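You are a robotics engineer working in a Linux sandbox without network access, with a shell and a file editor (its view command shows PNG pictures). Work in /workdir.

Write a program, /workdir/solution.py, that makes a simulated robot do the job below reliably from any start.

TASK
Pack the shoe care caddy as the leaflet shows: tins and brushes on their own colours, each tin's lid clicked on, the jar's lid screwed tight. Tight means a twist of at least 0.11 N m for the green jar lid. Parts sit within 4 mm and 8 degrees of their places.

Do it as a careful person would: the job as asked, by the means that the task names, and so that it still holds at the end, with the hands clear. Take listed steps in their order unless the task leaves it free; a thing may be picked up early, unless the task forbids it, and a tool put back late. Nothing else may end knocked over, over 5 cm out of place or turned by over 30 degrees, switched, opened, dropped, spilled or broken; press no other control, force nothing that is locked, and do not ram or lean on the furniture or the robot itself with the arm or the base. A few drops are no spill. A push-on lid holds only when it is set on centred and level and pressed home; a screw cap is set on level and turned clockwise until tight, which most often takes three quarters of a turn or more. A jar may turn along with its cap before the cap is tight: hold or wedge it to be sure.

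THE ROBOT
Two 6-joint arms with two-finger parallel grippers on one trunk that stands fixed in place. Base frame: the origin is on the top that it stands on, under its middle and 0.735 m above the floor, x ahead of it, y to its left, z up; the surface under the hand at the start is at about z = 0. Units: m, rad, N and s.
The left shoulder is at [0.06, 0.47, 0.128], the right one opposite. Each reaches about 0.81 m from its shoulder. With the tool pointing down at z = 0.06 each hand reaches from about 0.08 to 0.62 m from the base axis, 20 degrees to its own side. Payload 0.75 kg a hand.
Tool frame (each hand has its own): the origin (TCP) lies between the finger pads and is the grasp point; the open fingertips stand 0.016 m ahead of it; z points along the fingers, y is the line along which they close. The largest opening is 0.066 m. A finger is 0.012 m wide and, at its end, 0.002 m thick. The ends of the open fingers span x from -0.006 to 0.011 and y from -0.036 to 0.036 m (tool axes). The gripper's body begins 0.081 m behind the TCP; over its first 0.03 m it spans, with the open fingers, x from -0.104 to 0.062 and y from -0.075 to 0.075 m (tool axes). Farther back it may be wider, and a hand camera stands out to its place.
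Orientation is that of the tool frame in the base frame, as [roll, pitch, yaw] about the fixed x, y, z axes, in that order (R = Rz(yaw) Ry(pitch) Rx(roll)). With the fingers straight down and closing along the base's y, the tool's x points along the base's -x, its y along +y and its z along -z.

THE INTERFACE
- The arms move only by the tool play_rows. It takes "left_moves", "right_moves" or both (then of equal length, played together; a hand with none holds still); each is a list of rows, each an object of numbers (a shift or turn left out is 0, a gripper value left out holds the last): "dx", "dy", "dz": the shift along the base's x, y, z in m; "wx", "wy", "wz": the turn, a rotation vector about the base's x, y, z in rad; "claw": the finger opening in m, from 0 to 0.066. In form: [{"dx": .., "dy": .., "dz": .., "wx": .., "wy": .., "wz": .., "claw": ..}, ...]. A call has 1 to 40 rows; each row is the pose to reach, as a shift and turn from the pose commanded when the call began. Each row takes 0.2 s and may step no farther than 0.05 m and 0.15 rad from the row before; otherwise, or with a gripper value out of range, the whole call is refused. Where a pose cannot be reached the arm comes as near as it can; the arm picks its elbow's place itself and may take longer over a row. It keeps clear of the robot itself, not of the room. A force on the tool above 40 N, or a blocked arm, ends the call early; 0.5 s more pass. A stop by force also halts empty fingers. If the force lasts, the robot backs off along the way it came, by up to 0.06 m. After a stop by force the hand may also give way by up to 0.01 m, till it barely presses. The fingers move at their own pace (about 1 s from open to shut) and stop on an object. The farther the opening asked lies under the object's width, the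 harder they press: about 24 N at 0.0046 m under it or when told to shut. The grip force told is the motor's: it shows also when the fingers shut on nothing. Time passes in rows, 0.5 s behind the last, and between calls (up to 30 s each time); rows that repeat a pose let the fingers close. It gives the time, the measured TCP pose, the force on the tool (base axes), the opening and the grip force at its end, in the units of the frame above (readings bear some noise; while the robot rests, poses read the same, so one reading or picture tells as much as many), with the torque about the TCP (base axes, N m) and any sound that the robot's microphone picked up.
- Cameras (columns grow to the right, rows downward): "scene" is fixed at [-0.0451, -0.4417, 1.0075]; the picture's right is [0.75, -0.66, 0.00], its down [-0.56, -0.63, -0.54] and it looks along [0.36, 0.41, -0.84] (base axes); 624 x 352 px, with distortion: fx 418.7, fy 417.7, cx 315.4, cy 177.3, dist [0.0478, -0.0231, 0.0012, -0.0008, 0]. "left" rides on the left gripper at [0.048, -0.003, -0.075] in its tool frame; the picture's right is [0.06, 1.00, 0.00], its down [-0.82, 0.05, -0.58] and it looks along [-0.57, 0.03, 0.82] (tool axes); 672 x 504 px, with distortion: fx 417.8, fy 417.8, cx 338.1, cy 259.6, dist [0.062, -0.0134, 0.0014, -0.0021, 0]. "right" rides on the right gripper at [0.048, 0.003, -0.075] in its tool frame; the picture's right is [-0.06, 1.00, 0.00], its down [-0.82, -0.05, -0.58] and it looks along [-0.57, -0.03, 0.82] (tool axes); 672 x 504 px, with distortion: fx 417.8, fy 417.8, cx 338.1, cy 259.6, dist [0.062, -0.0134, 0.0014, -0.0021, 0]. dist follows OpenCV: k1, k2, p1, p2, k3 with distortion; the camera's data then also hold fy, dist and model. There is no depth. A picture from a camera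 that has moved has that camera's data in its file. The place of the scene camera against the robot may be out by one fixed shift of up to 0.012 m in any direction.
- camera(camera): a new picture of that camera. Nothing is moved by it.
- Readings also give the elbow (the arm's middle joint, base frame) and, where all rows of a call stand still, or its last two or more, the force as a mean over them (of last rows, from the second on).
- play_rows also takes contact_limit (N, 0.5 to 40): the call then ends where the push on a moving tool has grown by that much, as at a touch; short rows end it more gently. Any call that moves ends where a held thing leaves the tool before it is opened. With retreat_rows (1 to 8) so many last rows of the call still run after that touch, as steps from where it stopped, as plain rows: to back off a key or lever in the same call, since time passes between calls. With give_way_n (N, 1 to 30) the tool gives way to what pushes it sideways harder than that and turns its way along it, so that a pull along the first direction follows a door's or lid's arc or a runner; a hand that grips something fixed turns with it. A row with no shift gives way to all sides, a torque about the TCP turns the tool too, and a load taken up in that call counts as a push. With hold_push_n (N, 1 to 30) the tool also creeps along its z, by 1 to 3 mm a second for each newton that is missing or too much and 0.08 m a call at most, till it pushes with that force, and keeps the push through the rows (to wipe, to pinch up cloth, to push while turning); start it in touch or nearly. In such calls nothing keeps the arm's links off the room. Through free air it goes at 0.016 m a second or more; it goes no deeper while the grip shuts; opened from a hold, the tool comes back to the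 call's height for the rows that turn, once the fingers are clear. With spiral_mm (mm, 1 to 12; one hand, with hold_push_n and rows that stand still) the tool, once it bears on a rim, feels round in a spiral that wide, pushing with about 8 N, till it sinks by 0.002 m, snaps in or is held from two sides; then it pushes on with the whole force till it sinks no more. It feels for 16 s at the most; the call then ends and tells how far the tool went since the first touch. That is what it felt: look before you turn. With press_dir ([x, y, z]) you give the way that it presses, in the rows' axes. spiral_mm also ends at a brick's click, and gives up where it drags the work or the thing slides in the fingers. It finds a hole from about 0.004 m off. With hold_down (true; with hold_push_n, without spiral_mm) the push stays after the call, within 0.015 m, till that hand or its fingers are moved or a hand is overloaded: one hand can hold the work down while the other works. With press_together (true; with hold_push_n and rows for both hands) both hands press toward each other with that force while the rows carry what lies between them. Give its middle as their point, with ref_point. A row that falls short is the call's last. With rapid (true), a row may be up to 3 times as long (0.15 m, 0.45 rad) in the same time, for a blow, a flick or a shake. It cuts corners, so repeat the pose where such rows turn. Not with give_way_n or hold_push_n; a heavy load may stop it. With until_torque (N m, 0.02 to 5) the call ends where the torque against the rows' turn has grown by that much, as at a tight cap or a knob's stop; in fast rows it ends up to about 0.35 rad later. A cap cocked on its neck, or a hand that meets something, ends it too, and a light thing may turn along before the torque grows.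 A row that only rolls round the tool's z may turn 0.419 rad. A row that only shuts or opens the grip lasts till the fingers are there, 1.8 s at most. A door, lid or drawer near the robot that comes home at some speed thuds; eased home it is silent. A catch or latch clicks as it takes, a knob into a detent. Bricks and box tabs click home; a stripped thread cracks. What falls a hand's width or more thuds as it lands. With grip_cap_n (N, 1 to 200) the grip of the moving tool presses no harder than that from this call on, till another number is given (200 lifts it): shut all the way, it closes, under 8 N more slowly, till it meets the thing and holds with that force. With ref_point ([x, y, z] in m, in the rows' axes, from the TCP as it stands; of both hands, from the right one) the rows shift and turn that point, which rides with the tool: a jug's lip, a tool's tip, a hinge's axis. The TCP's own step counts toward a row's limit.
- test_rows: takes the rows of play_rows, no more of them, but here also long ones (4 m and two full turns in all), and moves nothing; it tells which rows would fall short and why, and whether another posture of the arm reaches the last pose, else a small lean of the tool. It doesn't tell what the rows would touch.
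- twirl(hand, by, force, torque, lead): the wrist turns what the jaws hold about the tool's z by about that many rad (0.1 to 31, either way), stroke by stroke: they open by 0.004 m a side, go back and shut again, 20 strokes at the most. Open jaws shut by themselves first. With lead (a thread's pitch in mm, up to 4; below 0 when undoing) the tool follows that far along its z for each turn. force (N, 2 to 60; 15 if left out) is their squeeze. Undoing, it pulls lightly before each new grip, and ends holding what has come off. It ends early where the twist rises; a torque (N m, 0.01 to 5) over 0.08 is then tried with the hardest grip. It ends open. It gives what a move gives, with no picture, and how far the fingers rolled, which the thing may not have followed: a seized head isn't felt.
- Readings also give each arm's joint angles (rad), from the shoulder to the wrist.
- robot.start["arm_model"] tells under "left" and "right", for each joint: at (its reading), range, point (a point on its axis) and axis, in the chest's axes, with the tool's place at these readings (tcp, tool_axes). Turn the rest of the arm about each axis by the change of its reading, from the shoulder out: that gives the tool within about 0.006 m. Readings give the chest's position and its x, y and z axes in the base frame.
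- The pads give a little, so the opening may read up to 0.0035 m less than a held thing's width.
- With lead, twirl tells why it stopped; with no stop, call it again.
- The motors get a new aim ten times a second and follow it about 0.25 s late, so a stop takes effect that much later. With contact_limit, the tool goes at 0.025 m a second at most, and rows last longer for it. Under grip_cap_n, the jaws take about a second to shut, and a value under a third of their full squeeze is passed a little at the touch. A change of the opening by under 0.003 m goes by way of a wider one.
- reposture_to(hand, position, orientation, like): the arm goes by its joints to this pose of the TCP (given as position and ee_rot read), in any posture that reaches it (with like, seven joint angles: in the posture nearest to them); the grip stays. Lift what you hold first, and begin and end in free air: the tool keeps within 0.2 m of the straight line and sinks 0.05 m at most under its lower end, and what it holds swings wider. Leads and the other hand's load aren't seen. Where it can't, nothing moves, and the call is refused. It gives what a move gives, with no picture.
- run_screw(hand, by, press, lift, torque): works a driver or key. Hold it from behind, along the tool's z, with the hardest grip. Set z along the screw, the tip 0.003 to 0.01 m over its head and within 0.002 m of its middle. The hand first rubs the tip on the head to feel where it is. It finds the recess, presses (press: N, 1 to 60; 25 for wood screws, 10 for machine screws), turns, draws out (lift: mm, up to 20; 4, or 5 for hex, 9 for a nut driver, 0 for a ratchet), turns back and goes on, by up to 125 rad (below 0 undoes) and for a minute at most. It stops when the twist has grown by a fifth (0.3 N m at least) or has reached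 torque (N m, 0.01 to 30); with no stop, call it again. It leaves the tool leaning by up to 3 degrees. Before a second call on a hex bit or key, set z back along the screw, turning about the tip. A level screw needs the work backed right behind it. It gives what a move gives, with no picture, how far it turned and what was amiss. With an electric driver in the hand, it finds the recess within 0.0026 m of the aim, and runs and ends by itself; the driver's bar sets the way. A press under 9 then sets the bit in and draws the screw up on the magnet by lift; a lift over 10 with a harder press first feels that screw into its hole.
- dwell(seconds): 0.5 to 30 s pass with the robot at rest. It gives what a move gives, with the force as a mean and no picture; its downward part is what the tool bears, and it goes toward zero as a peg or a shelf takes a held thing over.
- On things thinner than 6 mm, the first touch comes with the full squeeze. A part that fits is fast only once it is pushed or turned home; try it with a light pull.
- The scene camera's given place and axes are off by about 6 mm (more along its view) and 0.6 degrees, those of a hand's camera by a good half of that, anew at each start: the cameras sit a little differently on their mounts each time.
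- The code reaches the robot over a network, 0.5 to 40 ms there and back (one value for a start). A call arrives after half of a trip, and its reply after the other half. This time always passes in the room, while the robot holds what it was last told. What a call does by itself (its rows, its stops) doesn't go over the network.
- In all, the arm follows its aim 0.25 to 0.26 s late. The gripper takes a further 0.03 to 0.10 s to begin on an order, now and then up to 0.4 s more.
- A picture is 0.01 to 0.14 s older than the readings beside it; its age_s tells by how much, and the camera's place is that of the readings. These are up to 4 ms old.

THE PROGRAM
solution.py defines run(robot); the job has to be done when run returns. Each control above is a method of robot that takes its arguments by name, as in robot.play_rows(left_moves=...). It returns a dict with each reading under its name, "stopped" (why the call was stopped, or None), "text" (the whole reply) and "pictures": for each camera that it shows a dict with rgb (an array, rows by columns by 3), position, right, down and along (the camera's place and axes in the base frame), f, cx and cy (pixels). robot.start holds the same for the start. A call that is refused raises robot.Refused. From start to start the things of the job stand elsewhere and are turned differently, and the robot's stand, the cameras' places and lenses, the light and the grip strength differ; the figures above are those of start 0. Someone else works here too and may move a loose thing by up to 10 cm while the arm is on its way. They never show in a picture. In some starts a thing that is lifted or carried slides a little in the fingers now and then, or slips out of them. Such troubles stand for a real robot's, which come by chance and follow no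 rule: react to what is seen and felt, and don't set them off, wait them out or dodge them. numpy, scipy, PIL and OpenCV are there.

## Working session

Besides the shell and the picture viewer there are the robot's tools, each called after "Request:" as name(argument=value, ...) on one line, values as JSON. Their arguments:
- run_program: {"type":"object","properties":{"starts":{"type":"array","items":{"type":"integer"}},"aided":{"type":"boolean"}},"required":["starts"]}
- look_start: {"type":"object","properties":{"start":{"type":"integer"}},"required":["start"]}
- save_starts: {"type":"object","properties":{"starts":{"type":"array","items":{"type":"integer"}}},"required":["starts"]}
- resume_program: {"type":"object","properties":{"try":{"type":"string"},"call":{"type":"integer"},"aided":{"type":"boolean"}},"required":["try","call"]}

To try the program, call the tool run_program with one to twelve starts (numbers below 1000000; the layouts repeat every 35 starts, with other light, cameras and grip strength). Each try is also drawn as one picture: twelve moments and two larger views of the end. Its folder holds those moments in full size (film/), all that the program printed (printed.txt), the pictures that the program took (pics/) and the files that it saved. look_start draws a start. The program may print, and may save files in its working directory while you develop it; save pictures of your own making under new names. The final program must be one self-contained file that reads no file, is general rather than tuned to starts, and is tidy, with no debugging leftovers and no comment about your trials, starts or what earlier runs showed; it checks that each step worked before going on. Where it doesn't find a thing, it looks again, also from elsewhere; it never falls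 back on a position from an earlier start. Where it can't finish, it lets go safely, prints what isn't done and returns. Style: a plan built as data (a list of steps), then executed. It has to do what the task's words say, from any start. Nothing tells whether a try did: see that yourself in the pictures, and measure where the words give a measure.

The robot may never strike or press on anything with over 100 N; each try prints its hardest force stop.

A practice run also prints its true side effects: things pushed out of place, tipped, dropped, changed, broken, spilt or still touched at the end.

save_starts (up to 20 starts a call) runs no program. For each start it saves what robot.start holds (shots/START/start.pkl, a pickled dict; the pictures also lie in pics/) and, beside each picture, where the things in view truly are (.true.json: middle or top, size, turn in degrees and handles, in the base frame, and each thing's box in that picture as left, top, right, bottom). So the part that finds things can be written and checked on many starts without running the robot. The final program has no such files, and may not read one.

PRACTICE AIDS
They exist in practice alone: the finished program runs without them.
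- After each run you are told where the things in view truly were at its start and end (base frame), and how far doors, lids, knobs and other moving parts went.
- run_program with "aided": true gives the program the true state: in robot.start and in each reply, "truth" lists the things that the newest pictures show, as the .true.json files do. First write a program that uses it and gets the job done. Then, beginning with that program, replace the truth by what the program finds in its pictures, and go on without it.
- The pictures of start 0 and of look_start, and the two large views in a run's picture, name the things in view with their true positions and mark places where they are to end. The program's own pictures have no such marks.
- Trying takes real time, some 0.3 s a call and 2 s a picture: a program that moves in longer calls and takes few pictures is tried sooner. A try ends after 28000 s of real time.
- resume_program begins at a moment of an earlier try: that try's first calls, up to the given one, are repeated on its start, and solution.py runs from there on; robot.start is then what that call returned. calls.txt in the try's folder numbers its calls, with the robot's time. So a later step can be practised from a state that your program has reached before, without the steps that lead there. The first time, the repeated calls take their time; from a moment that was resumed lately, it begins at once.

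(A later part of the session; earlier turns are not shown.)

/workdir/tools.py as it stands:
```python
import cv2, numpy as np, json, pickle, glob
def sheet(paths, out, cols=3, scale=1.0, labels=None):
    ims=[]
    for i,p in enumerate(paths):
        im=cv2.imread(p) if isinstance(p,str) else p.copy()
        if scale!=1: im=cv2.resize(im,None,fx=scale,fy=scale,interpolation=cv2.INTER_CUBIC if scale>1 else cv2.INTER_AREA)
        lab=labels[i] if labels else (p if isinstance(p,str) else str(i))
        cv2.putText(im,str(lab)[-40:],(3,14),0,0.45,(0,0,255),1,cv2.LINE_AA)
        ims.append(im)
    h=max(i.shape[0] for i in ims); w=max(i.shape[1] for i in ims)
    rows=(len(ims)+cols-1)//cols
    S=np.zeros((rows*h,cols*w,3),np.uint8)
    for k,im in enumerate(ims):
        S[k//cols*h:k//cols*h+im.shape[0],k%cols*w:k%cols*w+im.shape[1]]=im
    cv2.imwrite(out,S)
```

```bash
cd /workdir; cat > solution.py <<'EOF'
import numpy as np, time, pickle
from scipy.spatial.transform import Rotation as Ro
def Rdown(yaw=0,pitch=0):
    return Ro.from_euler('z',yaw).as_matrix()@Ro.from_euler('y',-pitch).as_matrix()@np.diag([-1.,1,-1])
def run(robot):
    s=robot.start
    print(dir(robot))
    cmd={h:(np.array(s[h+'_position']),Ro.from_euler('xyz',s[h+'_ee_rot']).as_matrix()) for h in ('left','right')}
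    def go(h,p,R):
        p0,R0=cmd[h]
        d=np.array(p)-p0; w=Ro.from_matrix(R@R0.T).as_rotvec()
        n=int(max(np.linalg.norm(d)/0.04,np.linalg.norm(w)/0.14))+1
        rows=[dict(zip(['dx','dy','dz','wx','wy','wz'],map(float,np.r_[d,w]*(i+1)/n))) for i in range(n)]
        t=time.time()
        r=robot.play_rows(**{h+'_moves':rows})
        cmd[h]=(np.array(p),R)
        print('GO',h,p,time.time()-t,list(r['pictures'].keys()));print(r['text'])
        return r
    def pic(c):
        t=time.time()
        r=robot.camera(camera=c); print('pic',time.time()-t, r['text'])
    go('left',[0.35,0.15,0.3],Rdown(0,0)); pic('left')
    go('left',[0.42,0.14,0.22],Rdown(0,0.6)); pic('left')
    go('left',[0.50,0.14,0.20],Rdown(0,0.6)); pic('left')
    go('left',[0.50,0.0,0.20],Rdown(0,0.6)); pic('left')
    go('left',[0.50,0.0,0.13],Rdown(0,0.6)); pic('left')
    go('left',[0.50,0.14,0.13],Rdown(0,0.6)); pic('left')
    go('left',[0.35,0.05,0.25],Rdown(0,-0.3)); pic('left')
    go('left',[0.28,0.05,0.2],Rdown(0,-0.5)); pic('left')
    pic('scene')
EOF
```

```text
(no output)
```

Request:
run_program(starts=[0], aided=true)

```text
start 0: the program ran to its end; ended at 12 s after 17 calls; force stops 0; side effects: none; picture: runs/004_start0/film.png
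truly, at the start (base frame, m): red wax tin middle [0.45, 0.497, 0.016], turned -112.0 degrees; blue wax tin middle [0.387, 0.264, 0.019], turned -90.0 degrees; yellow wax tin middle [0.384, 0.364, 0.019], turned -170.0 degrees; shoe cream jar middle [0.264, 0.267, 0.033], turned -79.0 degrees; black travel brush middle [0.292, -0.218, 0.025], turned -88.0 degrees; beige travel brush middle [0.555, -0.248, 0.02], turned -94.0 degrees; dauber brush middle [0.513, 0.138, 0.06], turned 64.0 degrees; dauber brush middle [0.515, -0.026, 0.06], turned 129.0 degrees; pocket horn middle [0.449, -0.299, 0.072], turned -90.0 degrees; suede eraser middle [0.469, -0.442, 0.01], turned 21.0 degrees; proofing stick middle [0.22, -0.207, 0.047], turned 61.0 degrees; red wax lid middle [0.498, 0.268, 0.013], turned -104.0 degrees; blue wax lid middle [0.318, 0.463, 0.013], turned 148.0 degrees; yellow wax lid middle [0.202, 0.345, 0.012], turned -27.0 degrees; green jar lid middle [0.509, 0.357, 0.015], turned -105.0 degrees; drying block middle [0.452, -0.243, 0.023], turned -90.0 degrees
truly, at the end (base frame, m): blue wax tin middle [0.387, 0.264, 0.019], turned -90.0 degrees; yellow wax tin middle [0.384, 0.364, 0.019], turned -170.0 degrees; shoe cream jar middle [0.264, 0.267, 0.033], turned -79.0 degrees; black travel brush middle [0.292, -0.218, 0.025], turned -88.0 degrees; beige travel brush middle [0.555, -0.248, 0.02], turned -94.0 degrees; dauber brush middle [0.531, 0.198, 0.016], turned -6.0 degrees; dauber brush middle [0.495, 0.078, 0.018], turned 166.0 degrees; pocket horn middle [0.449, -0.299, 0.072], turned -90.0 degrees; suede eraser middle [0.469, -0.442, 0.01], turned 21.0 degrees; proofing stick middle [0.22, -0.207, 0.047], turned 61.0 degrees; red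 wax lid middle [0.498, 0.268, 0.013], turned -104.0 degrees; blue wax lid middle [0.318, 0.463, 0.013], turned 148.0 degrees; yellow wax lid middle [0.202, 0.345, 0.012], turned -27.0 degrees; green jar lid middle [0.509, 0.357, 0.015], turned -105.0 degrees; shoe care caddy middle [0.358, 0.042, 0.031], turned -90.0 degrees; blue work board middle [0.367, 0.042, 0.004], turned -90.0 degrees
t: [0.05, 0.12, 0.1]
left_opening: 0.066
left_grip_force: 0.1
left_joint angles: [0.766, 0.412, 0.0, 1.499, -0.532, 0.878, 1.031]
left_elbow: [0.1861, 0.3489, 0.3789]
right_position: [0.3956, -0.4703, 0.2049]
right_ee_rot: [-3.14, -0.012, -3.138]
right_ft_force: [-2.3, 1.0, -3.1]
right_moment: [-0.02, -0.17, -0.02]
right_opening: 0.066
right_grip_force: 0.1
right_joint angles: [0.0, -0.068, 0.0, 1.728, -0.002, 1.494, -0.003]
right_elbow: [0.0991, -0.4701, 0.431]
left joints allow a turn about the tool's z of: [4.014, -1.92]
chest position: [0.0, -0.0, 0.1279]
chest axes: [[1.0, 0.0, 0.0], [0.0, 1.0, 0.0], [0.0, 0.0, 1.0]]
pic 0.6521172523498535 taken
GO left [0.35, 0.05, 0.25] 0.9361634254455566 []
t: 10.5
left_position: [0.3649, 0.0766, 0.2356]
left_ee_rot: [3.14, -0.204, -3.138]
left_ft_force: [-7.3, 8.3, -3.8]
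left_moment: [-0.1, -0.2, 0.05]
left_opening: 0.066
left_grip_force: 0.1
left_joint angles: [0.85, 0.803, 0.0, 0.291, 0.187, 2.176, 0.949]
left_elbow: [0.2301, 0.2771, 0.294]
left hand out of reach, approached as far as the arm can: row 7 (row 7: joint 5 at its end (1 is at the shoulder); short by 0.02 m and 0.087 rad)
right_position: [0.3956, -0.4705, 0.2049]
right_ee_rot: [-3.14, -0.012, -3.14]
right_ft_force: [-1.7, 0.6, -1.5]
right_moment: [-0.04, -0.18, -0.02]
right_opening: 0.066
right_grip_force: 0.2
right_joint angles: [0.0, -0.066, 0.0, 1.726, -0.002, 1.494, -0.003]
right_elbow: [0.0991, -0.4701, 0.431]
left joints allow a turn about the tool's z of: [4.014, -2.094]
chest position: [0.0, -0.0, 0.1279]
chest axes: [[1.0, 0.0, 0.0], [0.0, 1.0, 0.0], [0.0, 0.0, 1.0]]
pic 0.6467456817626953 taken
GO left [0.28, 0.05, 0.2] 0.4976162910461426 []
t: 11.8
left_position: [0.2958, 0.075, 0.1751]
left_ee_rot: [3.11, -0.419, -3.124]
left_ft_force: [12.4, -15.1, 2.6]
left_moment: [0.18, 0.01, -0.07]
left_opening: 0.066
left_grip_force: 0.0
left_joint angles: [0.901, 0.562, 0.0, 0.983, 0.325, 1.869, 0.963]
left_elbow: [0.191, 0.305, 0.3499]
right_position: [0.3957, -0.4705, 0.205]
right_ee_rot: [-3.14, -0.012, -3.14]
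right_ft_force: [-2.0, -0.2, -1.0]
right_moment: [0.02, -0.14, -0.03]
right_opening: 0.066
right_grip_force: 0.1
right_joint angles: [0.0, -0.066, 0.0, 1.726, -0.002, 1.494, -0.003]
right_elbow: [0.0991, -0.4701, 0.431]
left joints allow a turn about the tool's z of: [4.014, -2.094]
chest position: [0.0, -0.0, 0.1279]
chest axes: [[1.0, 0.0, 0.0], [0.0, 1.0, 0.0], [0.0, 0.0, 1.0]]
pic 0.7678749561309814 taken
pic 0.41095900535583496 taken
```

```bash
cd /workdir; ls runs/004_start0 runs/004_start0/pics runs/004_start0/film; head -c 2500 runs/004_start0/printed.txt; cat runs/004_start0/calls.txt | cut -c1-200; python3 -c "
from tools import *
ps=sorted(glob.glob('runs/004_start0/pics/*_left.png'))
sheet([cv2.rotate(cv2.imread(p),cv2.ROTATE_180) for p in ps],'v/a.png',3,labels=ps)
"
```

```text
runs/004_start0:
calls.txt
film
film.png
pics
printed.txt
solution.py

runs/004_start0/film:
00_0s.png
01_0s.png
02_6s.png
03_6s.png
04_6s.png
05_12s.png
06_12s.png
07_12s.png
08_12s.png
09_12s.png
10_12s.png
11_12s.png

runs/004_start0/pics:
000_left.json
000_left.png
000_right.json
000_right.png
000_scene.json
000_scene.png
002_left.json
002_left.png
004_left.json
004_left.png
006_left.json
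006_left.png
009_left.json
009_left.png
011_left.json
011_left.png
013_left.json
013_left.png
015_left.json
015_left.png
018_left.json
018_left.png
019_scene.json
019_scene.png
['Refused', '__class__', '__delattr__', '__dict__', '__dir__', '__doc__', '__eq__', '__firstlineno__', '__format__', '__ge__', '__getattr__', '__getattribute__', '__getstate__', '__gt__', '__hash__', '__init__', '__init_subclass__', '__le__', '__lt__', '__module__', '__ne__', '__new__', '__reduce__', '__reduce_ex__', '__repr__', '__setattr__', '__sizeof__', '__static_attributes__', '__str__', '__subclasshook__', '__weakref__', '_answer', '_n', 'start']
GO left [0.35, 0.15, 0.3] 0.7613201141357422 []
t: 1.6
left_position: [0.3467, 0.1523, 0.2974]
left_ee_rot: [3.138, -0.005, -3.141]
left_ft_force: [-9.7, 10.4, -9.0]
left_moment: [-0.17, -0.07, -0.03]
left_opening: 0.066
left_grip_force: 0.1
left_joint angles: [0.836, 0.304, 0.0, 0.925, 0.002, 1.918, 0.836]
left_elbow: [0.158, 0.3611, 0.397]
right_position: [0.3955, -0.4705, 0.2047]
right_ee_rot: [-3.14, -0.01, -3.14]
right_ft_force: [-2.7, -0.1, -1.1]
right_moment: [0.0, -0.23, 0.03]
right_opening: 0.066
right_grip_force: 0.2
right_joint angles: [0.0, -0.068, 0.0, 1.728, -0.002, 1.494, -0.003]
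right_elbow: [0.0991, -0.4701, 0.431]
left joints allow a turn about the tool's z of: [3.84, -2.094]
chest position: [0.0, -0.0, 0.1279]
chest axes: [[1.0, 0.0, 0.0], [0.0, 1.0, 0.0], [0.0, 0.0, 1.0]]
pic 0.8664443492889404 taken
GO left [0.42, 0.14, 0.22] 0.7366123199462891 []
t: 3.2
left_position: [0.4197, 0.1397, 0.2077]
left_ee_rot: [3.112, 0.574, 3.126]
left_ft_force: [7.9, -11.4, 2.2]
left_moment: [0.12, 0.1, 0.07]
left_opening: 0.066
left_grip_force: 0.1
left_joint angles: [0.927, 0.208, 0.0, 1.475, -0.508, 1.157, 1.054]
left_elbow: [0.1321, 0.374, 0.4089]
right_position: [0.3956, -0.4704, 0.2048]
right_ee_rot: [-3.14, -0.012, -3.138]
right_ft_force: [-2.1, -0.7, -1.2]
right_moment: [0.0, -0.19, 0.05]
right_opening: 0.066
right_grip_force: 0.0
right_joint angles: [0.0, -0.068, 0.0, 1.728, -0.002, 1.494, -0.003]
right_elbow: [0.0991, -0.4701, 0.431]
left joints allow a turn about the tool's z of: [4.014, -1.92]
chest position: [0.0, -0.0, 0.1279]
chest axes: [[1.0, 0.0, 0.0], [0.0, 1.0, 0.0], [0.0, 0.0, 1.0]]
pic 0.6277270317077637 taken
GO left [0.5, 0.14, 0.2] 0.6190023422241211 []
t: 4.4
left_position: [0.4946, 0.1425, 0.1954]
left_ee_rot: [3.129, 0.592, 3.129]
left_ft_force: [-8.9, 9.1, -3.4]
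left_moment: [0.19, 0.1, 0.12]
left_opening: 0.066
left_grip_force: 0.0
left_joint angles: [0.794, 0.361, 0.0, 1.297, -0.469, 1.094, 0.92]
left_elbow: [0.1739, 0.355, 0.3881]
right_position: [0.3956, -0.4704, 0.2048]
ri1 1.6 s play_rows
2 1.6 s camera
3 3.2 s play_rows
4 3.2 s camera
5 4.4 s play_rows
6 4.4 s camera
7 5.9 s play_rows
8 5.9 s camera
9 7.1 s play_rows
10 7.2 s camera
11 8.5 s play_rows
12 8.6 s camera
13 10.5 s play_rows
14 10.6 s camera
15 11.8 s play_rows
16 11.8 s camera
17 11.9 s camera
```

View /workdir/v/a.png

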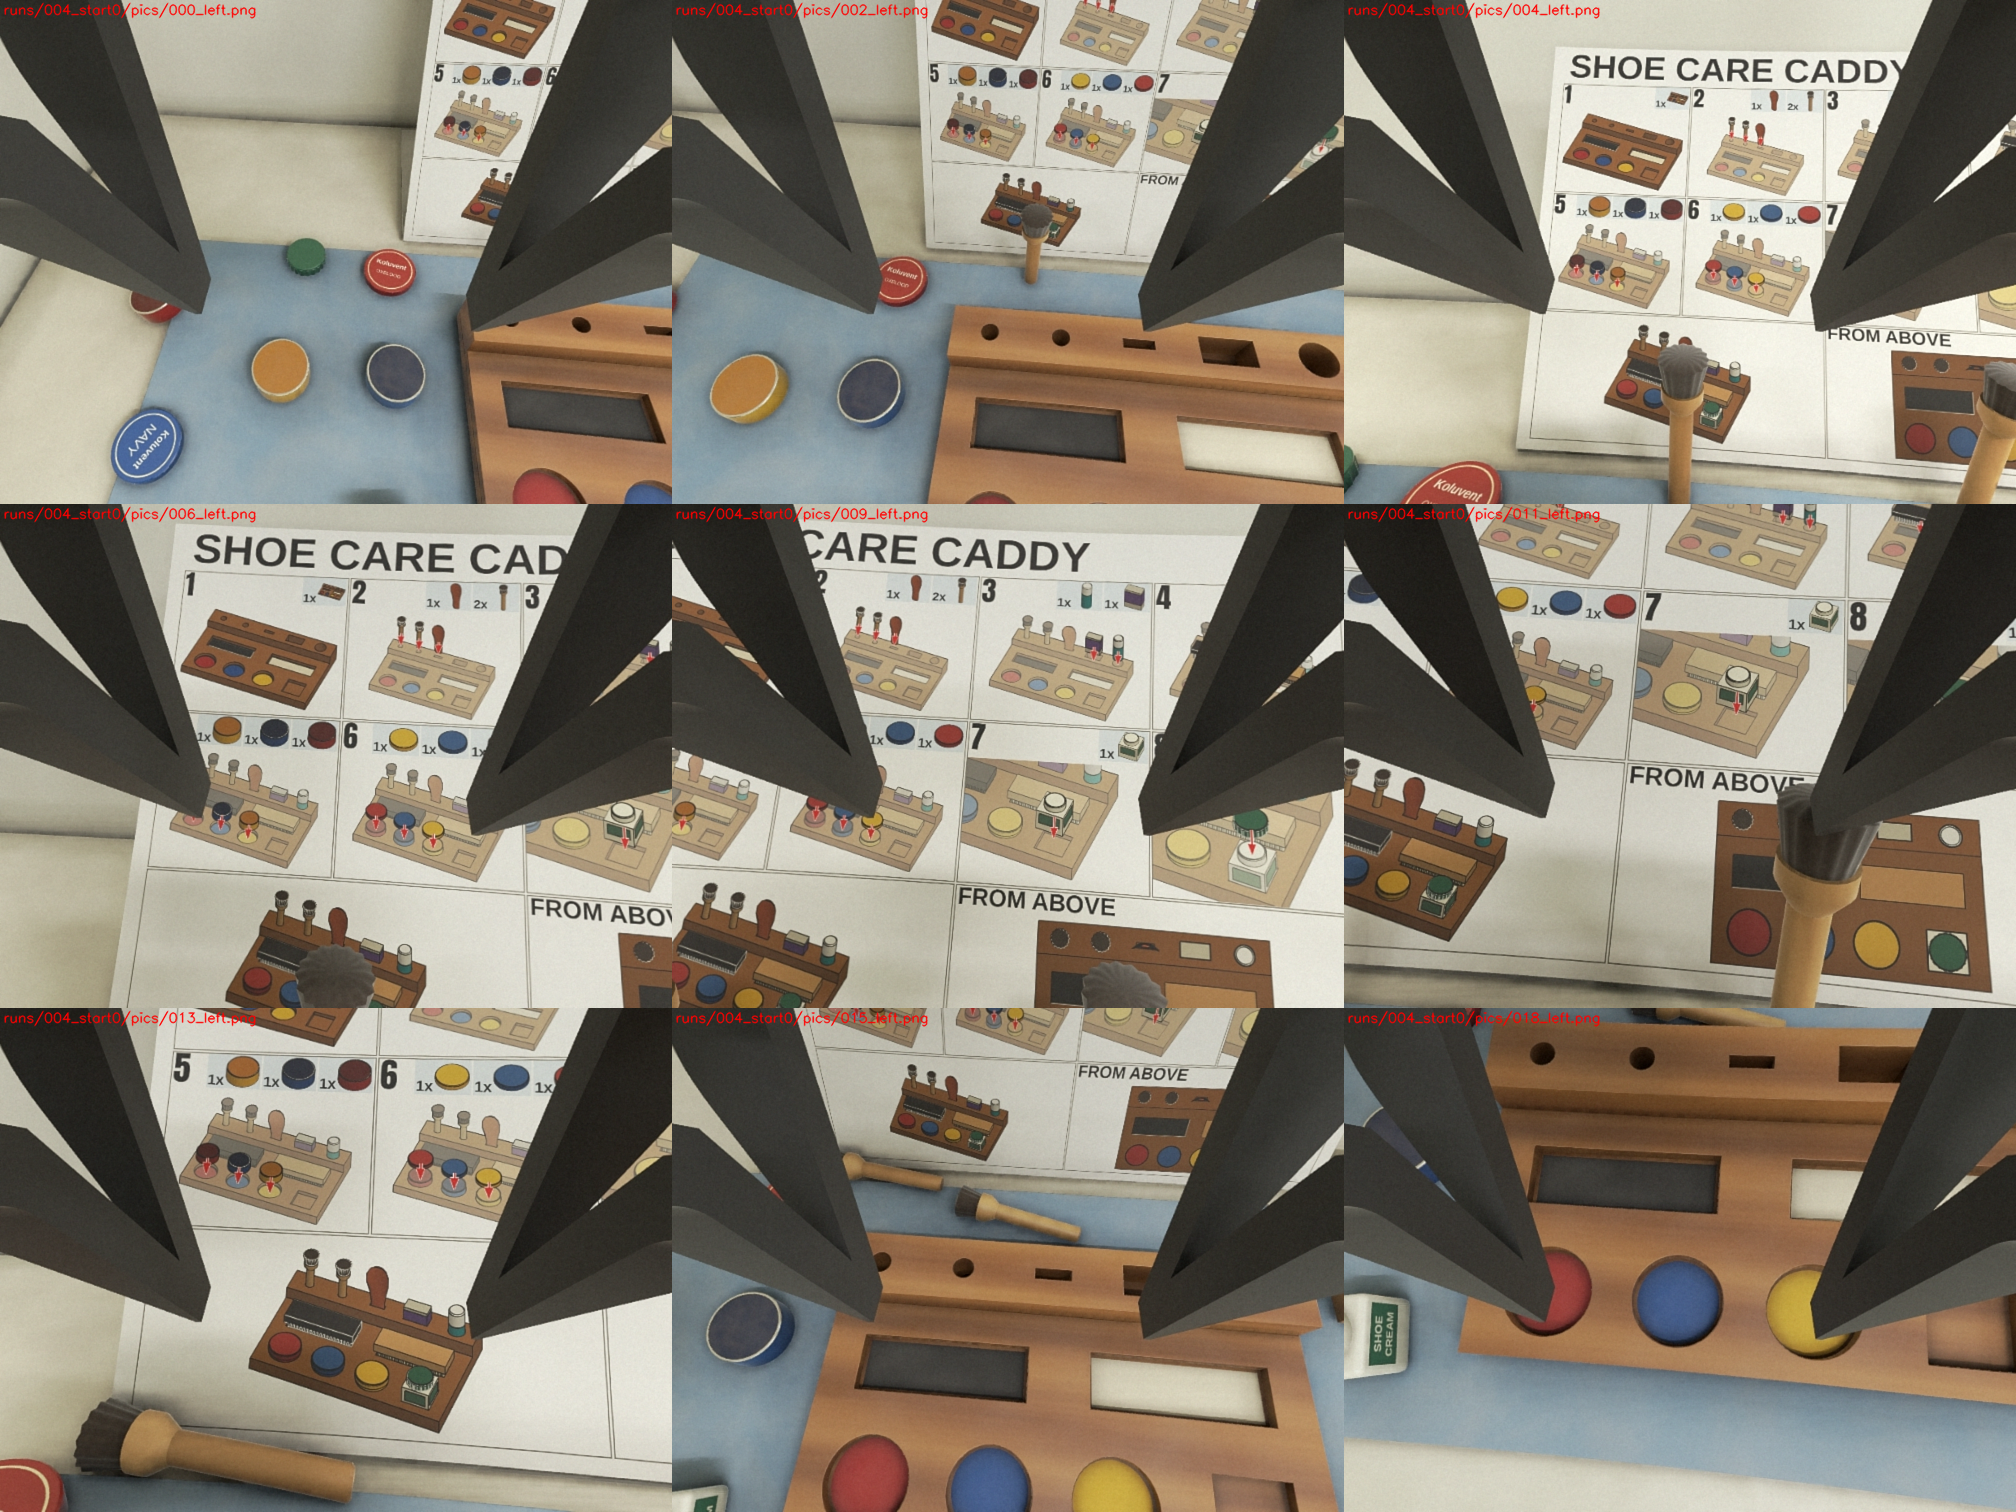

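```bash
cd /workdir; cat > camerr.py <<'EOF'
import json,numpy as np,cv2
from scipy.spatial.transform import Rotation as Ro
from scipy.optimize import least_squares
T=json.load(open('truth_all.json'))
for n in ('shoe care caddy','blue work board'):
    print([t for s in T for t in T[s] if t['name']==n][0])
def proj(c,P,w=np.zeros(3)):
    R=np.array([c['right'],c['down'],c['along']])@Ro.from_rotvec(w).as_matrix().T
    X=(P-np.array(c['position']))@R.T
    K=np.array([[c['f'],0,c['cx']],[0,c['fy'],c['cy']],[0,0,1]])
    return cv2.projectPoints(X,np.zeros(3),np.zeros(3),K,np.array(c['dist'],float))[0][:,0]
for s in range(0,40,2):
  o=''
  for cam in ('scene','left'):
    c=json.load(open(f'shots/{s}/pics/000_{cam}.json'))
    th=json.load(open(f'shots/{s}/pics/000_{cam}.true.json'))['things']
    th=[t for t in th if ('lid' in t['name'] or 'tin' in t['name']) and 'box' in t and t['box'][0]>1 and t['box'][1]>1 and t['box'][2]<670]
    if not th: continue
    P=np.array([t['centre'] for t in th]); U=np.array([[(t['box'][0]+t['box'][2])/2,(t['box'][1]+t['box'][3])/2] for t in th])
    d=U-proj(c,P)
    o+=f" {cam} n={len(P)} f={c['f']} {np.median(d,0).round(1)} pos {np.round(c['position'],2)} dist {c['dist'][:2]}"
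  print(s,o)
EOF
python3 camerr.py; python3 -c "
import json
for c in ('left','right'):
  print([(t['name'],t.get('box')) for t in json.load(open(f'/workdir/shots/0/pics/000_{c}.true.json'))['things']])"
```

```text
{'name': 'shoe care caddy', 'centre': [0.358, 0.042, 0.031], 'size': [0.32, 0.194, 0.046], 'yaw': -90.0, 'tilt': 0, 'foot_top_z': [0.008, 0.054], 'box': [184, -7, 692, 307]}
{'name': 'blue work board', 'centre': [0.367, 0.042, 0.004], 'size': [0.88, 0.32, 0.008], 'yaw': -90.0, 'tilt': 0, 'foot_top_z': [0.0, 0.008], 'box': [-20, -9, 522, 331]}
0  scene n=7 f=418.7 [-1.  -1.3] pos [-0.05 -0.44  1.01] dist [0.0478, -0.0231] left n=6 f=417.8 [ 0.8 -3.2] pos [0.27 0.31 0.39] dist [0.062, -0.0134]
2  scene n=7 f=467.9 [-0.8  4.9] pos [-0.17 -0.87  1.04] dist [0.0478, -0.0231] left n=3 f=417.8 [ -3.7 -25.4] pos [0.35 0.41 0.37] dist [0.062, -0.0134]
4  scene n=7 f=467.9 [ 0.3 -0.6] pos [-0.33 -0.88  1.46] dist [0.0478, -0.0231] left n=3 f=417.8 [33.6 -4.7] pos [0.31 0.27 0.31] dist [0.062, -0.0134]
6  scene n=7 f=467.9 [ 1.8 -3.2] pos [-0.39 -0.69  1.12] dist [0.0478, -0.0231] left n=3 f=417.8 [23.9  1.4] pos [0.32 0.31 0.34] dist [0.062, -0.0134]
8  scene n=6 f=467.9 [ 2.7 -5.6] pos [-0.77 -0.94  1.  ] dist [0.0478, -0.0231] left n=3 f=417.8 [-0.1 -1.5] pos [0.23 0.22 0.38] dist [0.062, -0.0134]
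10  scene n=7 f=383.2 [-0.6  1.7] pos [-0.01 -0.56  0.93] dist [0.0478, -0.0231] left n=2 f=417.8 [ 8.  39.4] pos [0.27 0.16 0.35] dist [0.062, -0.0134]
12  scene n=5 f=296.5 [-2.5  2.2] pos [ 0.08 -0.53  0.99] dist [0.0478, -0.0231] left n=2 f=417.8 [-15.6 -31.4] pos [0.26 0.18 0.34] dist [0.062, -0.0134]
14  scene n=7 f=467.9 [ 4.3 -0.2] pos [-0.38 -0.72  1.02] dist [0.0478, -0.0231] left n=3 f=417.8 [-19.4   1.1] pos [0.26 0.17 0.36] dist [0.062, -0.0134]
16  scene n=7 f=467.9 [-4.2 -1.6] pos [-0.22 -0.75  1.13] dist [0.0478, -0.0231] left n=4 f=417.8 [-16.4   9.1] pos [0.26 0.28 0.38] dist [0.062, -0.0134]
18  scene n=7 f=467.9 [ 0.8 -1.7] pos [-0.19 -0.77  1.27] dist [0.0478, -0.0231] left n=2 f=417.8 [  6.4 -19.9] pos [0.27 0.15 0.3 ] dist [0.062, -0.0134]
20  scene n=7 f=467.9 [1.5 4.5] pos [-0.13 -0.64  1.29] dist [0.0478, -0.0231] left n=3 f=417.8 [-21.3 -12.5] pos [0.27 0.34 0.33] dist [0.062, -0.0134]
22  scene n=6 f=403.8 [4.7 3.5] pos [-0.01  0.05  1.11] dist [0.0478, -0.0231] left n=4 f=417.8 [-2.9 -9.9] pos [0.26 0.18 0.33] dist [0.062, -0.0134]
24  scene n=7 f=467.9 [ 0.6 -2.9] pos [-0.53 -0.78  1.47] dist [0.0478, -0.0231] left n=2 f=417.8 [-6.9 18.2] pos [0.31 0.22 0.3 ] dist [0.062, -0.0134]
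26  scene n=7 f=467.9 [2. 0.] pos [-0.58 -1.04  1.37] dist [0.0478, -0.0231] left n=2 f=417.8 [13. 10.] pos [0.23 0.22 0.38] dist [0.062, -0.0134]
28  scene n=7 f=467.9 [7.7 3.8] pos [-0.75 -1.4   1.53] dist [0.0478, -0.0231] left n=3 f=417.8 [18.5  8.1] pos [0.24 0.21 0.37] dist [0.062, -0.0134]
30  scene n=6 f=467.9 [-0.1  0.6] pos [-0.15 -0.86  1.11] dist [0.0478, -0.0231] left n=2 f=417.8 [-7.3 -3. ] pos [0.37 0.31 0.31] dist [0.062, -0.0134]
32  scene n=7 f=467.9 [-0.9  0.6] pos [-0.47 -0.79  1.59] dist [0.0478, -0.0231] left n=2 f=417.8 [-24.  -19.5] pos [0.3  0.23 0.3 ] dist [0.062, -0.0134]
34  scene n=7 f=467.9 [-4.1 -3.7] pos [-0.4  -0.7   1.01] dist [0.0478, -0.0231] left n=4 f=417.8 [-21.3  -0.4] pos [0.28 0.34 0.31] dist [0.062, -0.0134]
36  scene n=7 f=467.9 [1.9 1.1] pos [-0.28 -0.57  1.26] dist [0.0478, -0.0231] left n=4 f=417.8 [-1.5 11.2] pos [0.24 0.41 0.34] dist [0.062, -0.0134]
38  scene n=7 f=333.0 [ 3.4 -0.6] pos [ 0.   -0.47  0.96] dist [0.0478, -0.0231] left n=2 f=417.8 [ 4.3 -7.5] pos [0.26 0.28 0.38] dist [0.062, -0.0134]
[('red wax tin', [490, 180, 543, 213]), ('blue wax tin', [246, 94, 306, 160]), ('yellow wax tin', [362, 101, 420, 165]), ('shoe cream jar', None), ('black travel brush', None), ('beige travel brush', None), ('dauber brush', None), ('dauber brush', None), ('pocket horn', None), ('suede eraser', None), ('proofing stick', None), ('red wax lid', [256, 207, 308, 255]), ('blue wax lid', [487, 19, 562, 96]), ('yellow wax lid', None), ('green jar lid', [346, 227, 386, 266]), ('drying block', None)]
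[('red wax tin', None), ('blue wax tin', None), ('yellow wax tin', None), ('shoe cream jar', None), ('black travel brush', None), ('beige travel brush', [679, 224, 688, 227]), ('dauber brush', None), ('dauber brush', None), ('pocket horn', [608, 131, 689, 187]), ('suede eraser', [331, 122, 433, 216]), ('proofing stick', None), ('red wax lid', None), ('blue wax lid', None), ('yellow wax lid', None), ('green jar lid', None), ('drying block', [552, 77, 690, 179])]
```

View /workdir/runs/004_start0/film.png

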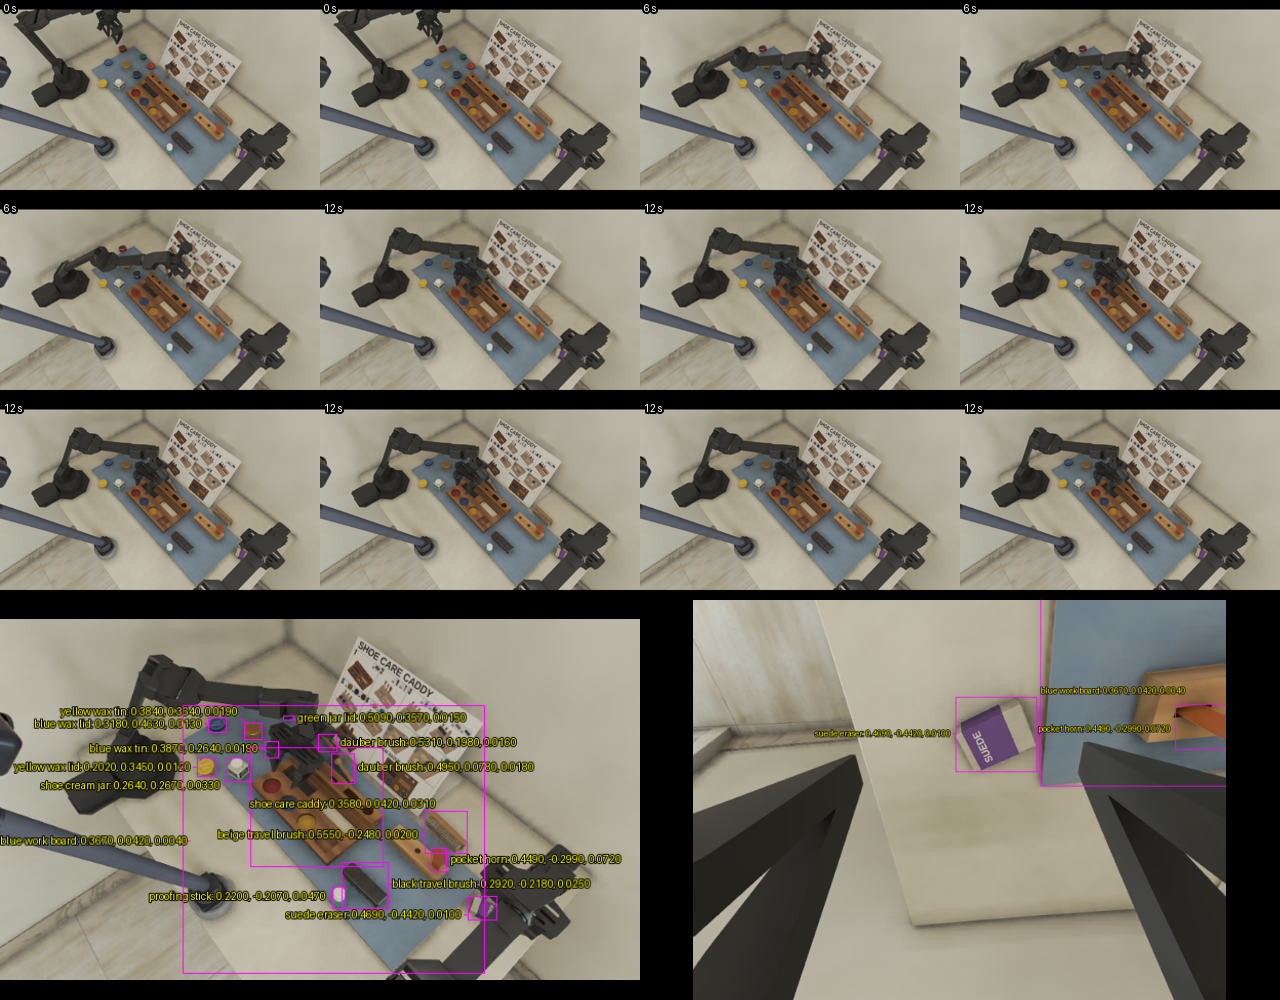

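```bash
cd /workdir; cat > kin.py <<'EOF'
import numpy as np
from scipy.spatial.transform import Rotation as Ro
def rot(v): return Ro.from_rotvec(v).as_matrix()
def logr(R): return Ro.from_matrix(R).as_rotvec()
X,Y,Z=np.eye(3)
DOWN=np.diag([-1.,1,-1])
def pose_R(yaw=0,pitch=0,roll=0):
    return rot(Z*yaw)@rot(-Y*pitch)@rot(X*roll)@DOWN
J=[0,1,3,4,5,6]
class Chain:
    def __init__(s,start,h):
        m=start['arm_model'][h]; c=np.array(start['chest position'])
        s.q0=np.array(m['at'])[J]; s.lim=np.array(m['range'])[J]
        s.pt=np.array(m['point'])[J]+c; s.ax=np.array(m['axis'])[J]; s.ax/=np.linalg.norm(s.ax,axis=1)[:,None]
        s.p0=np.array(m['tcp'])+c
        U,_,V=np.linalg.svd(np.array(m['tool_axes']).T); s.R0=U@V
    def fk(s,q,full=False):
        R=np.eye(3); t=np.zeros(3); P=[];A=[]
        for i in range(6):
            P.append(R@s.pt[i]+t); A.append(R@s.ax[i])
            Ri=rot(s.ax[i]*(q[i]-s.q0[i]))
            t=R@(s.pt[i]-Ri@s.pt[i])+t; R=R@Ri
        if full: return R@s.p0+t,R@s.R0,np.array(P),np.array(A)
        return R@s.p0+t,R@s.R0
    def ik(s,p,R,q):
        q=np.array(q,float)
        for _ in range(60):
            p1,R1,P,A=s.fk(q,True)
            e=np.r_[p-p1,0.2*logr(R@R1.T)]
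            if np.linalg.norm(e)<1e-5: break
            Jm=np.c_[np.cross(A,p1-P),0.2*A].T
            dq=Jm.T@np.linalg.solve(Jm@Jm.T+1e-4*np.eye(6),e)
            q=np.clip(q+dq*min(1,0.4/np.abs(dq).max()),s.lim[:,0],s.lim[:,1])
        return q,np.linalg.norm(e)
EOF
cat > dev.py <<'EOF'
import numpy as np,pickle,cv2
from kin import *
class Dev:
    def __init__(s,robot):
        s.r=robot; st=robot.start; s.last=st; s.log=[]
        s.ch={h:Chain(st,h) for h in ('left','right')}
        s.cmd={h:s.read(h) for h in ('left','right')}
        s.rec('start',{},st)
    def rec(s,name,kw,r):
        d={k:v for k,v in r.items() if k!='pictures'}
        d['pictures']={c:{**{k:v for k,v in p.items() if k!='rgb'},'png':cv2.imencode('.png',p['rgb'][...,::-1])[1].tobytes()} for c,p in r.get('pictures',{}).items()}
        d['call']=name; d['kw']=kw; d['cmd']=dict(s.cmd)
        s.log.append(d)
        if 'left_position' in r: s.last=r
        else: d['readings']={k:v for k,v in s.last.items() if k!='pictures'}
        return r
    def save(s): pickle.dump(s.log,open('log.pkl','wb'))
    def read(s,h): return np.array(s.last[h+'_position']),Ro.from_euler('xyz',s.last[h+'_ee_rot']).as_matrix()
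    def q(s,h): return np.array(s.last[h+'_joint angles'])[J]
    def go(s,h,p,R=None,claw=None,step=0.04,hold=0,**kw):
        p0,R0=s.cmd[h]; p=np.array(p,float)
        if R is None: R=R0
        d=p-p0; w=logr(R@R0.T)
        n=int(max(np.linalg.norm(d)/step,np.linalg.norm(w)/0.14))+1
        rows=[dict(zip(['dx','dy','dz','wx','wy','wz'],map(float,np.r_[d,w]*min(1,(i+1)/n)))) for i in range(n+hold)]
        if claw is not None:
            for r in rows: r['claw']=claw
        r=s.r.play_rows(**{h+'_moves':rows},**kw)
        s.cmd[h]=(p,R)
        if r['stopped'] or 'out of reach' in r['text']: print('!!',r['stopped'],[l for l in r['text'].split('\n') if 'reach' in l])
        return s.rec('play_rows',dict(h=h,**kw),r)
    def call(s,name,**kw): return s.rec(name,kw,getattr(s.r,name)(**kw))
    def pic(s,c): return s.call('camera',camera=c)
    def show(s,h,tag=''):
        p,R=s.read(h); pc,Rc=s.cmd[h]
        print(tag,f"t={s.last['t']}",'cmd',(pc*1000).round(1),'err',((p-pc)*1000).round(1),np.degrees(logr(R@Rc.T)).round(2),'F',s.last[h+'_ft_force'],'M',s.last[h+'_moment'],'open',s.last[h+'_opening'],s.last[h+'_grip_force'])
EOF
cat > solution.py <<'EOF'
import sys; sys.path.insert(0,'/workdir')
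from dev import *
def run(robot):
    D=Dev(robot); h='left'
    D.go(h,[0.33,0.15,0.2],pose_R()); D.show(h)
    r=D.pic(h); print(r.keys(), r['text'])
    p=np.array([0.33,0.15,0.2])
    for ax in range(3):
        for sg,n in ((1,8),(-1,12)):
            for k in range(n):
                p[ax]+=sg*0.001; D.go(h,p); D.show(h,f'ax{ax}')
    D.call('dwell',seconds=2); D.show(h,'dwell')
    D.call('dwell',seconds=5); D.show(h,'dwell')
    D.save()
EOF
```

```text
(no output)
```

Request:
run_program(starts=[1])

```text
start 1: the program ran to its end; ended at 54 s after 64 calls; force stops 0; side effects: none; picture: runs/005_start1/film.png
truly, at the start (base frame, m): red wax tin middle [0.218, 0.479, 0.019], turned 78.0 degrees; blue wax tin middle [0.443, 0.419, 0.019], turned 9.0 degrees; yellow wax tin middle [0.211, 0.273, 0.019], turned -16.0 degrees; shoe cream jar middle [0.55, 0.326, 0.028], turned 180.0 degrees; beige travel brush middle [0.196, -0.327, 0.023], turned 67.0 degrees; dauber brush middle [0.152, -0.071, 0.01], turned 96.0 degrees; dauber brush middle [0.304, -0.33, 0.06], turned 152.0 degrees; pocket horn middle [0.449, -0.299, 0.072], turned -90.0 degrees; suede eraser middle [0.175, -0.148, 0.014], turned -133.0 degrees; proofing stick middle [0.5, -0.071, 0.047], turned -100.0 degrees; red wax lid middle [0.376, 0.25, 0.013], turned 0.0 degrees; blue wax lid middle [0.425, 0.548, 0.005], turned 140.0 degrees; yellow wax lid middle [0.272, 0.373, 0.013], turned -149.0 degrees; green jar lid middle [0.538, 0.432, 0.012], turned -39.0 degrees; drying block middle [0.452, -0.243, 0.023], turned -90.0 degrees
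truly, at the end (base frame, m): red wax tin middle [0.218, 0.479, 0.019], turned 78.0 degrees; blue wax tin middle [0.443, 0.419, 0.019], turned 9.0 degrees; yellow wax tin middle [0.211, 0.273, 0.019], turned -16.0 degrees; shoe cream jar middle [0.55, 0.326, 0.028], turned 180.0 degrees; beige travel brush middle [0.196, -0.327, 0.023], turned 67.0 degrees; dauber brush middle [0.152, -0.071, 0.01], turned 96.0 degrees; dauber brush middle [0.304, -0.33, 0.06], turned 152.0 degrees; pocket horn middle [0.449, -0.299, 0.072], turned -90.0 degrees; suede eraser middle [0.175, -0.148, 0.014], turned -133.0 degrees; proofing stick middle [0.5, -0.071, 0.047], turned -100.0 degrees; red wax lid middle [0.376, 0.25, 0.013], turned 0.0 degrees; blue wax lid middle [0.425, 0.548, 0.005], turned 140.0 degrees; yellow wax lid middle [0.272, 0.373, 0.013], turned -149.0 degrees; green jar lid middle [0.538, 0.432, 0.012], turned -39.0 degrees; shoe care caddy middle [0.358, 0.042, 0.031], turned -90.0 degrees; blue work board middle [0.367, 0.042, 0.004], turned -90.0 degrees
] M [-0.21, -0.16, -0.01] open 0.066 0.0
ax2 t=34.7 cmd [326. 146. 204.] err [-1.2  2.1 -4.4] [ 1.01  0.17 -0.09] F [-6.9, 9.7, -6.2] M [-0.22, -0.14, 0.0] open 0.066 0.2
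ax2 t=35.4 cmd [326. 146. 205.] err [-1.   1.9 -4.2] [ 0.89  0.06 -0.09] F [-7.3, 10.0, -6.7] M [-0.2, -0.14, -0.02] open 0.066 0.0
ax2 t=36.1 cmd [326. 146. 206.] err [-1.3  2.1 -4.9] [ 1.01  0.17 -0.09] F [-7.3, 8.8, -7.1] M [-0.23, -0.12, -0.04] open 0.066 0.0
ax2 t=36.9 cmd [326. 146. 207.] err [-0.9  1.8 -4. ] [ 0.89  0.17 -0.09] F [-7.0, 9.9, -5.8] M [-0.22, -0.12, -0.01] open 0.066 0.1
ax2 t=37.6 cmd [326. 146. 208.] err [-1.   1.7 -3.9] [ 0.89  0.06 -0.09] F [-7.0, 9.0, -6.9] M [-0.22, -0.16, 0.02] open 0.066 0.1
ax2 t=38.3 cmd [326. 146. 207.] err [-1.   1.5 -2.7] [ 0.89  0.06 -0.09] F [-6.5, 9.1, -4.6] M [-0.06, -0.04, -0.02] open 0.066 0.0
ax2 t=39.0 cmd [326. 146. 206.] err [-0.9  1.4 -1.6] [ 0.89  0.06 -0.09] F [-4.0, 5.7, -2.3] M [0.14, 0.14, 0.0] open 0.066 0.1
ax2 t=39.8 cmd [326. 146. 205.] err [-0.3  0.5 -0.7] [ 0.72 -0.12 -0.09] F [1.3, -1.3, 3.3] M [0.21, 0.18, 0.02] open 0.066 0.1
ax2 t=40.5 cmd [326. 146. 204.] err [ 0.1  0.1 -0.1] [ 0.49 -0.17 -0.09] F [3.9, -3.5, 6.2] M [0.2, 0.21, -0.02] open 0.066 0.0
ax2 t=41.2 cmd [326. 146. 203.] err [ 0.1 -0.1  0.5] [ 0.49 -0.17 -0.09] F [2.0, -2.3, 5.0] M [0.19, 0.21, -0.02] open 0.066 0.1
ax2 t=42.0 cmd [326. 146. 202.] err [ 0.3 -0.4  1.1] [ 0.38 -0.29 -0.09] F [3.2, -2.7, 5.7] M [0.21, 0.17, -0.06] open 0.066 0.1
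ax2 t=42.7 cmd [326. 146. 201.] err [ 0.4 -0.6  1.4] [ 0.38 -0.29 -0.09] F [2.4, -2.6, 5.1] M [0.21, 0.19, 0.02] open 0.066 0.2
ax2 t=43.4 cmd [326. 146. 200.] err [ 0.1 -0.1  0.5] [ 0.49 -0.17 -0.09] F [3.6, -3.6, 5.5] M [0.21, 0.19, 0.0] open 0.066 0.0
ax2 t=44.2 cmd [326. 146. 199.] err [ 0.3 -0.3  1.2] [ 0.49 -0.17 -0.09] F [3.7, -3.9, 6.3] M [0.19, 0.18, -0.02] open 0.066 0.0
ax2 t=44.9 cmd [326. 146. 198.] err [ 0.4 -0.4  1.2] [ 0.38 -0.29 -0.09] F [3.4, -3.4, 5.8] M [0.2, 0.16, -0.01] open 0.066 0.0
ax2 t=45.6 cmd [326. 146. 197.] err [ 0.2 -0.4  0.3] [ 0.38 -0.29 -0.09] F [2.5, -2.9, 4.8] M [0.19, 0.18, 0.01] open 0.066 0.0
ax2 t=46.4 cmd [326. 146. 196.] err [ 0.3 -0.5  0.8] [ 0.38 -0.29 -0.09] F [2.4, -4.0, 5.6] M [0.21, 0.18, -0.02] open 0.066 0.0
dwell t=48.9 cmd [326. 146. 196.] err [ 0.2 -0.2  0.2] [ 0.49 -0.17 -0.09] F [1.7, -2.2, 4.0] M [0.16, 0.12, 0.0] open 0.066 0.0
dwell t=54.4 cmd [326. 146. 196.] err [ 0.1  0.  -1.1] [ 0.61 -0.12 -0.09] F [1.3, 0.0, 1.8] M [0.09, 0.14, -0.01] open 0.066 0.1
```

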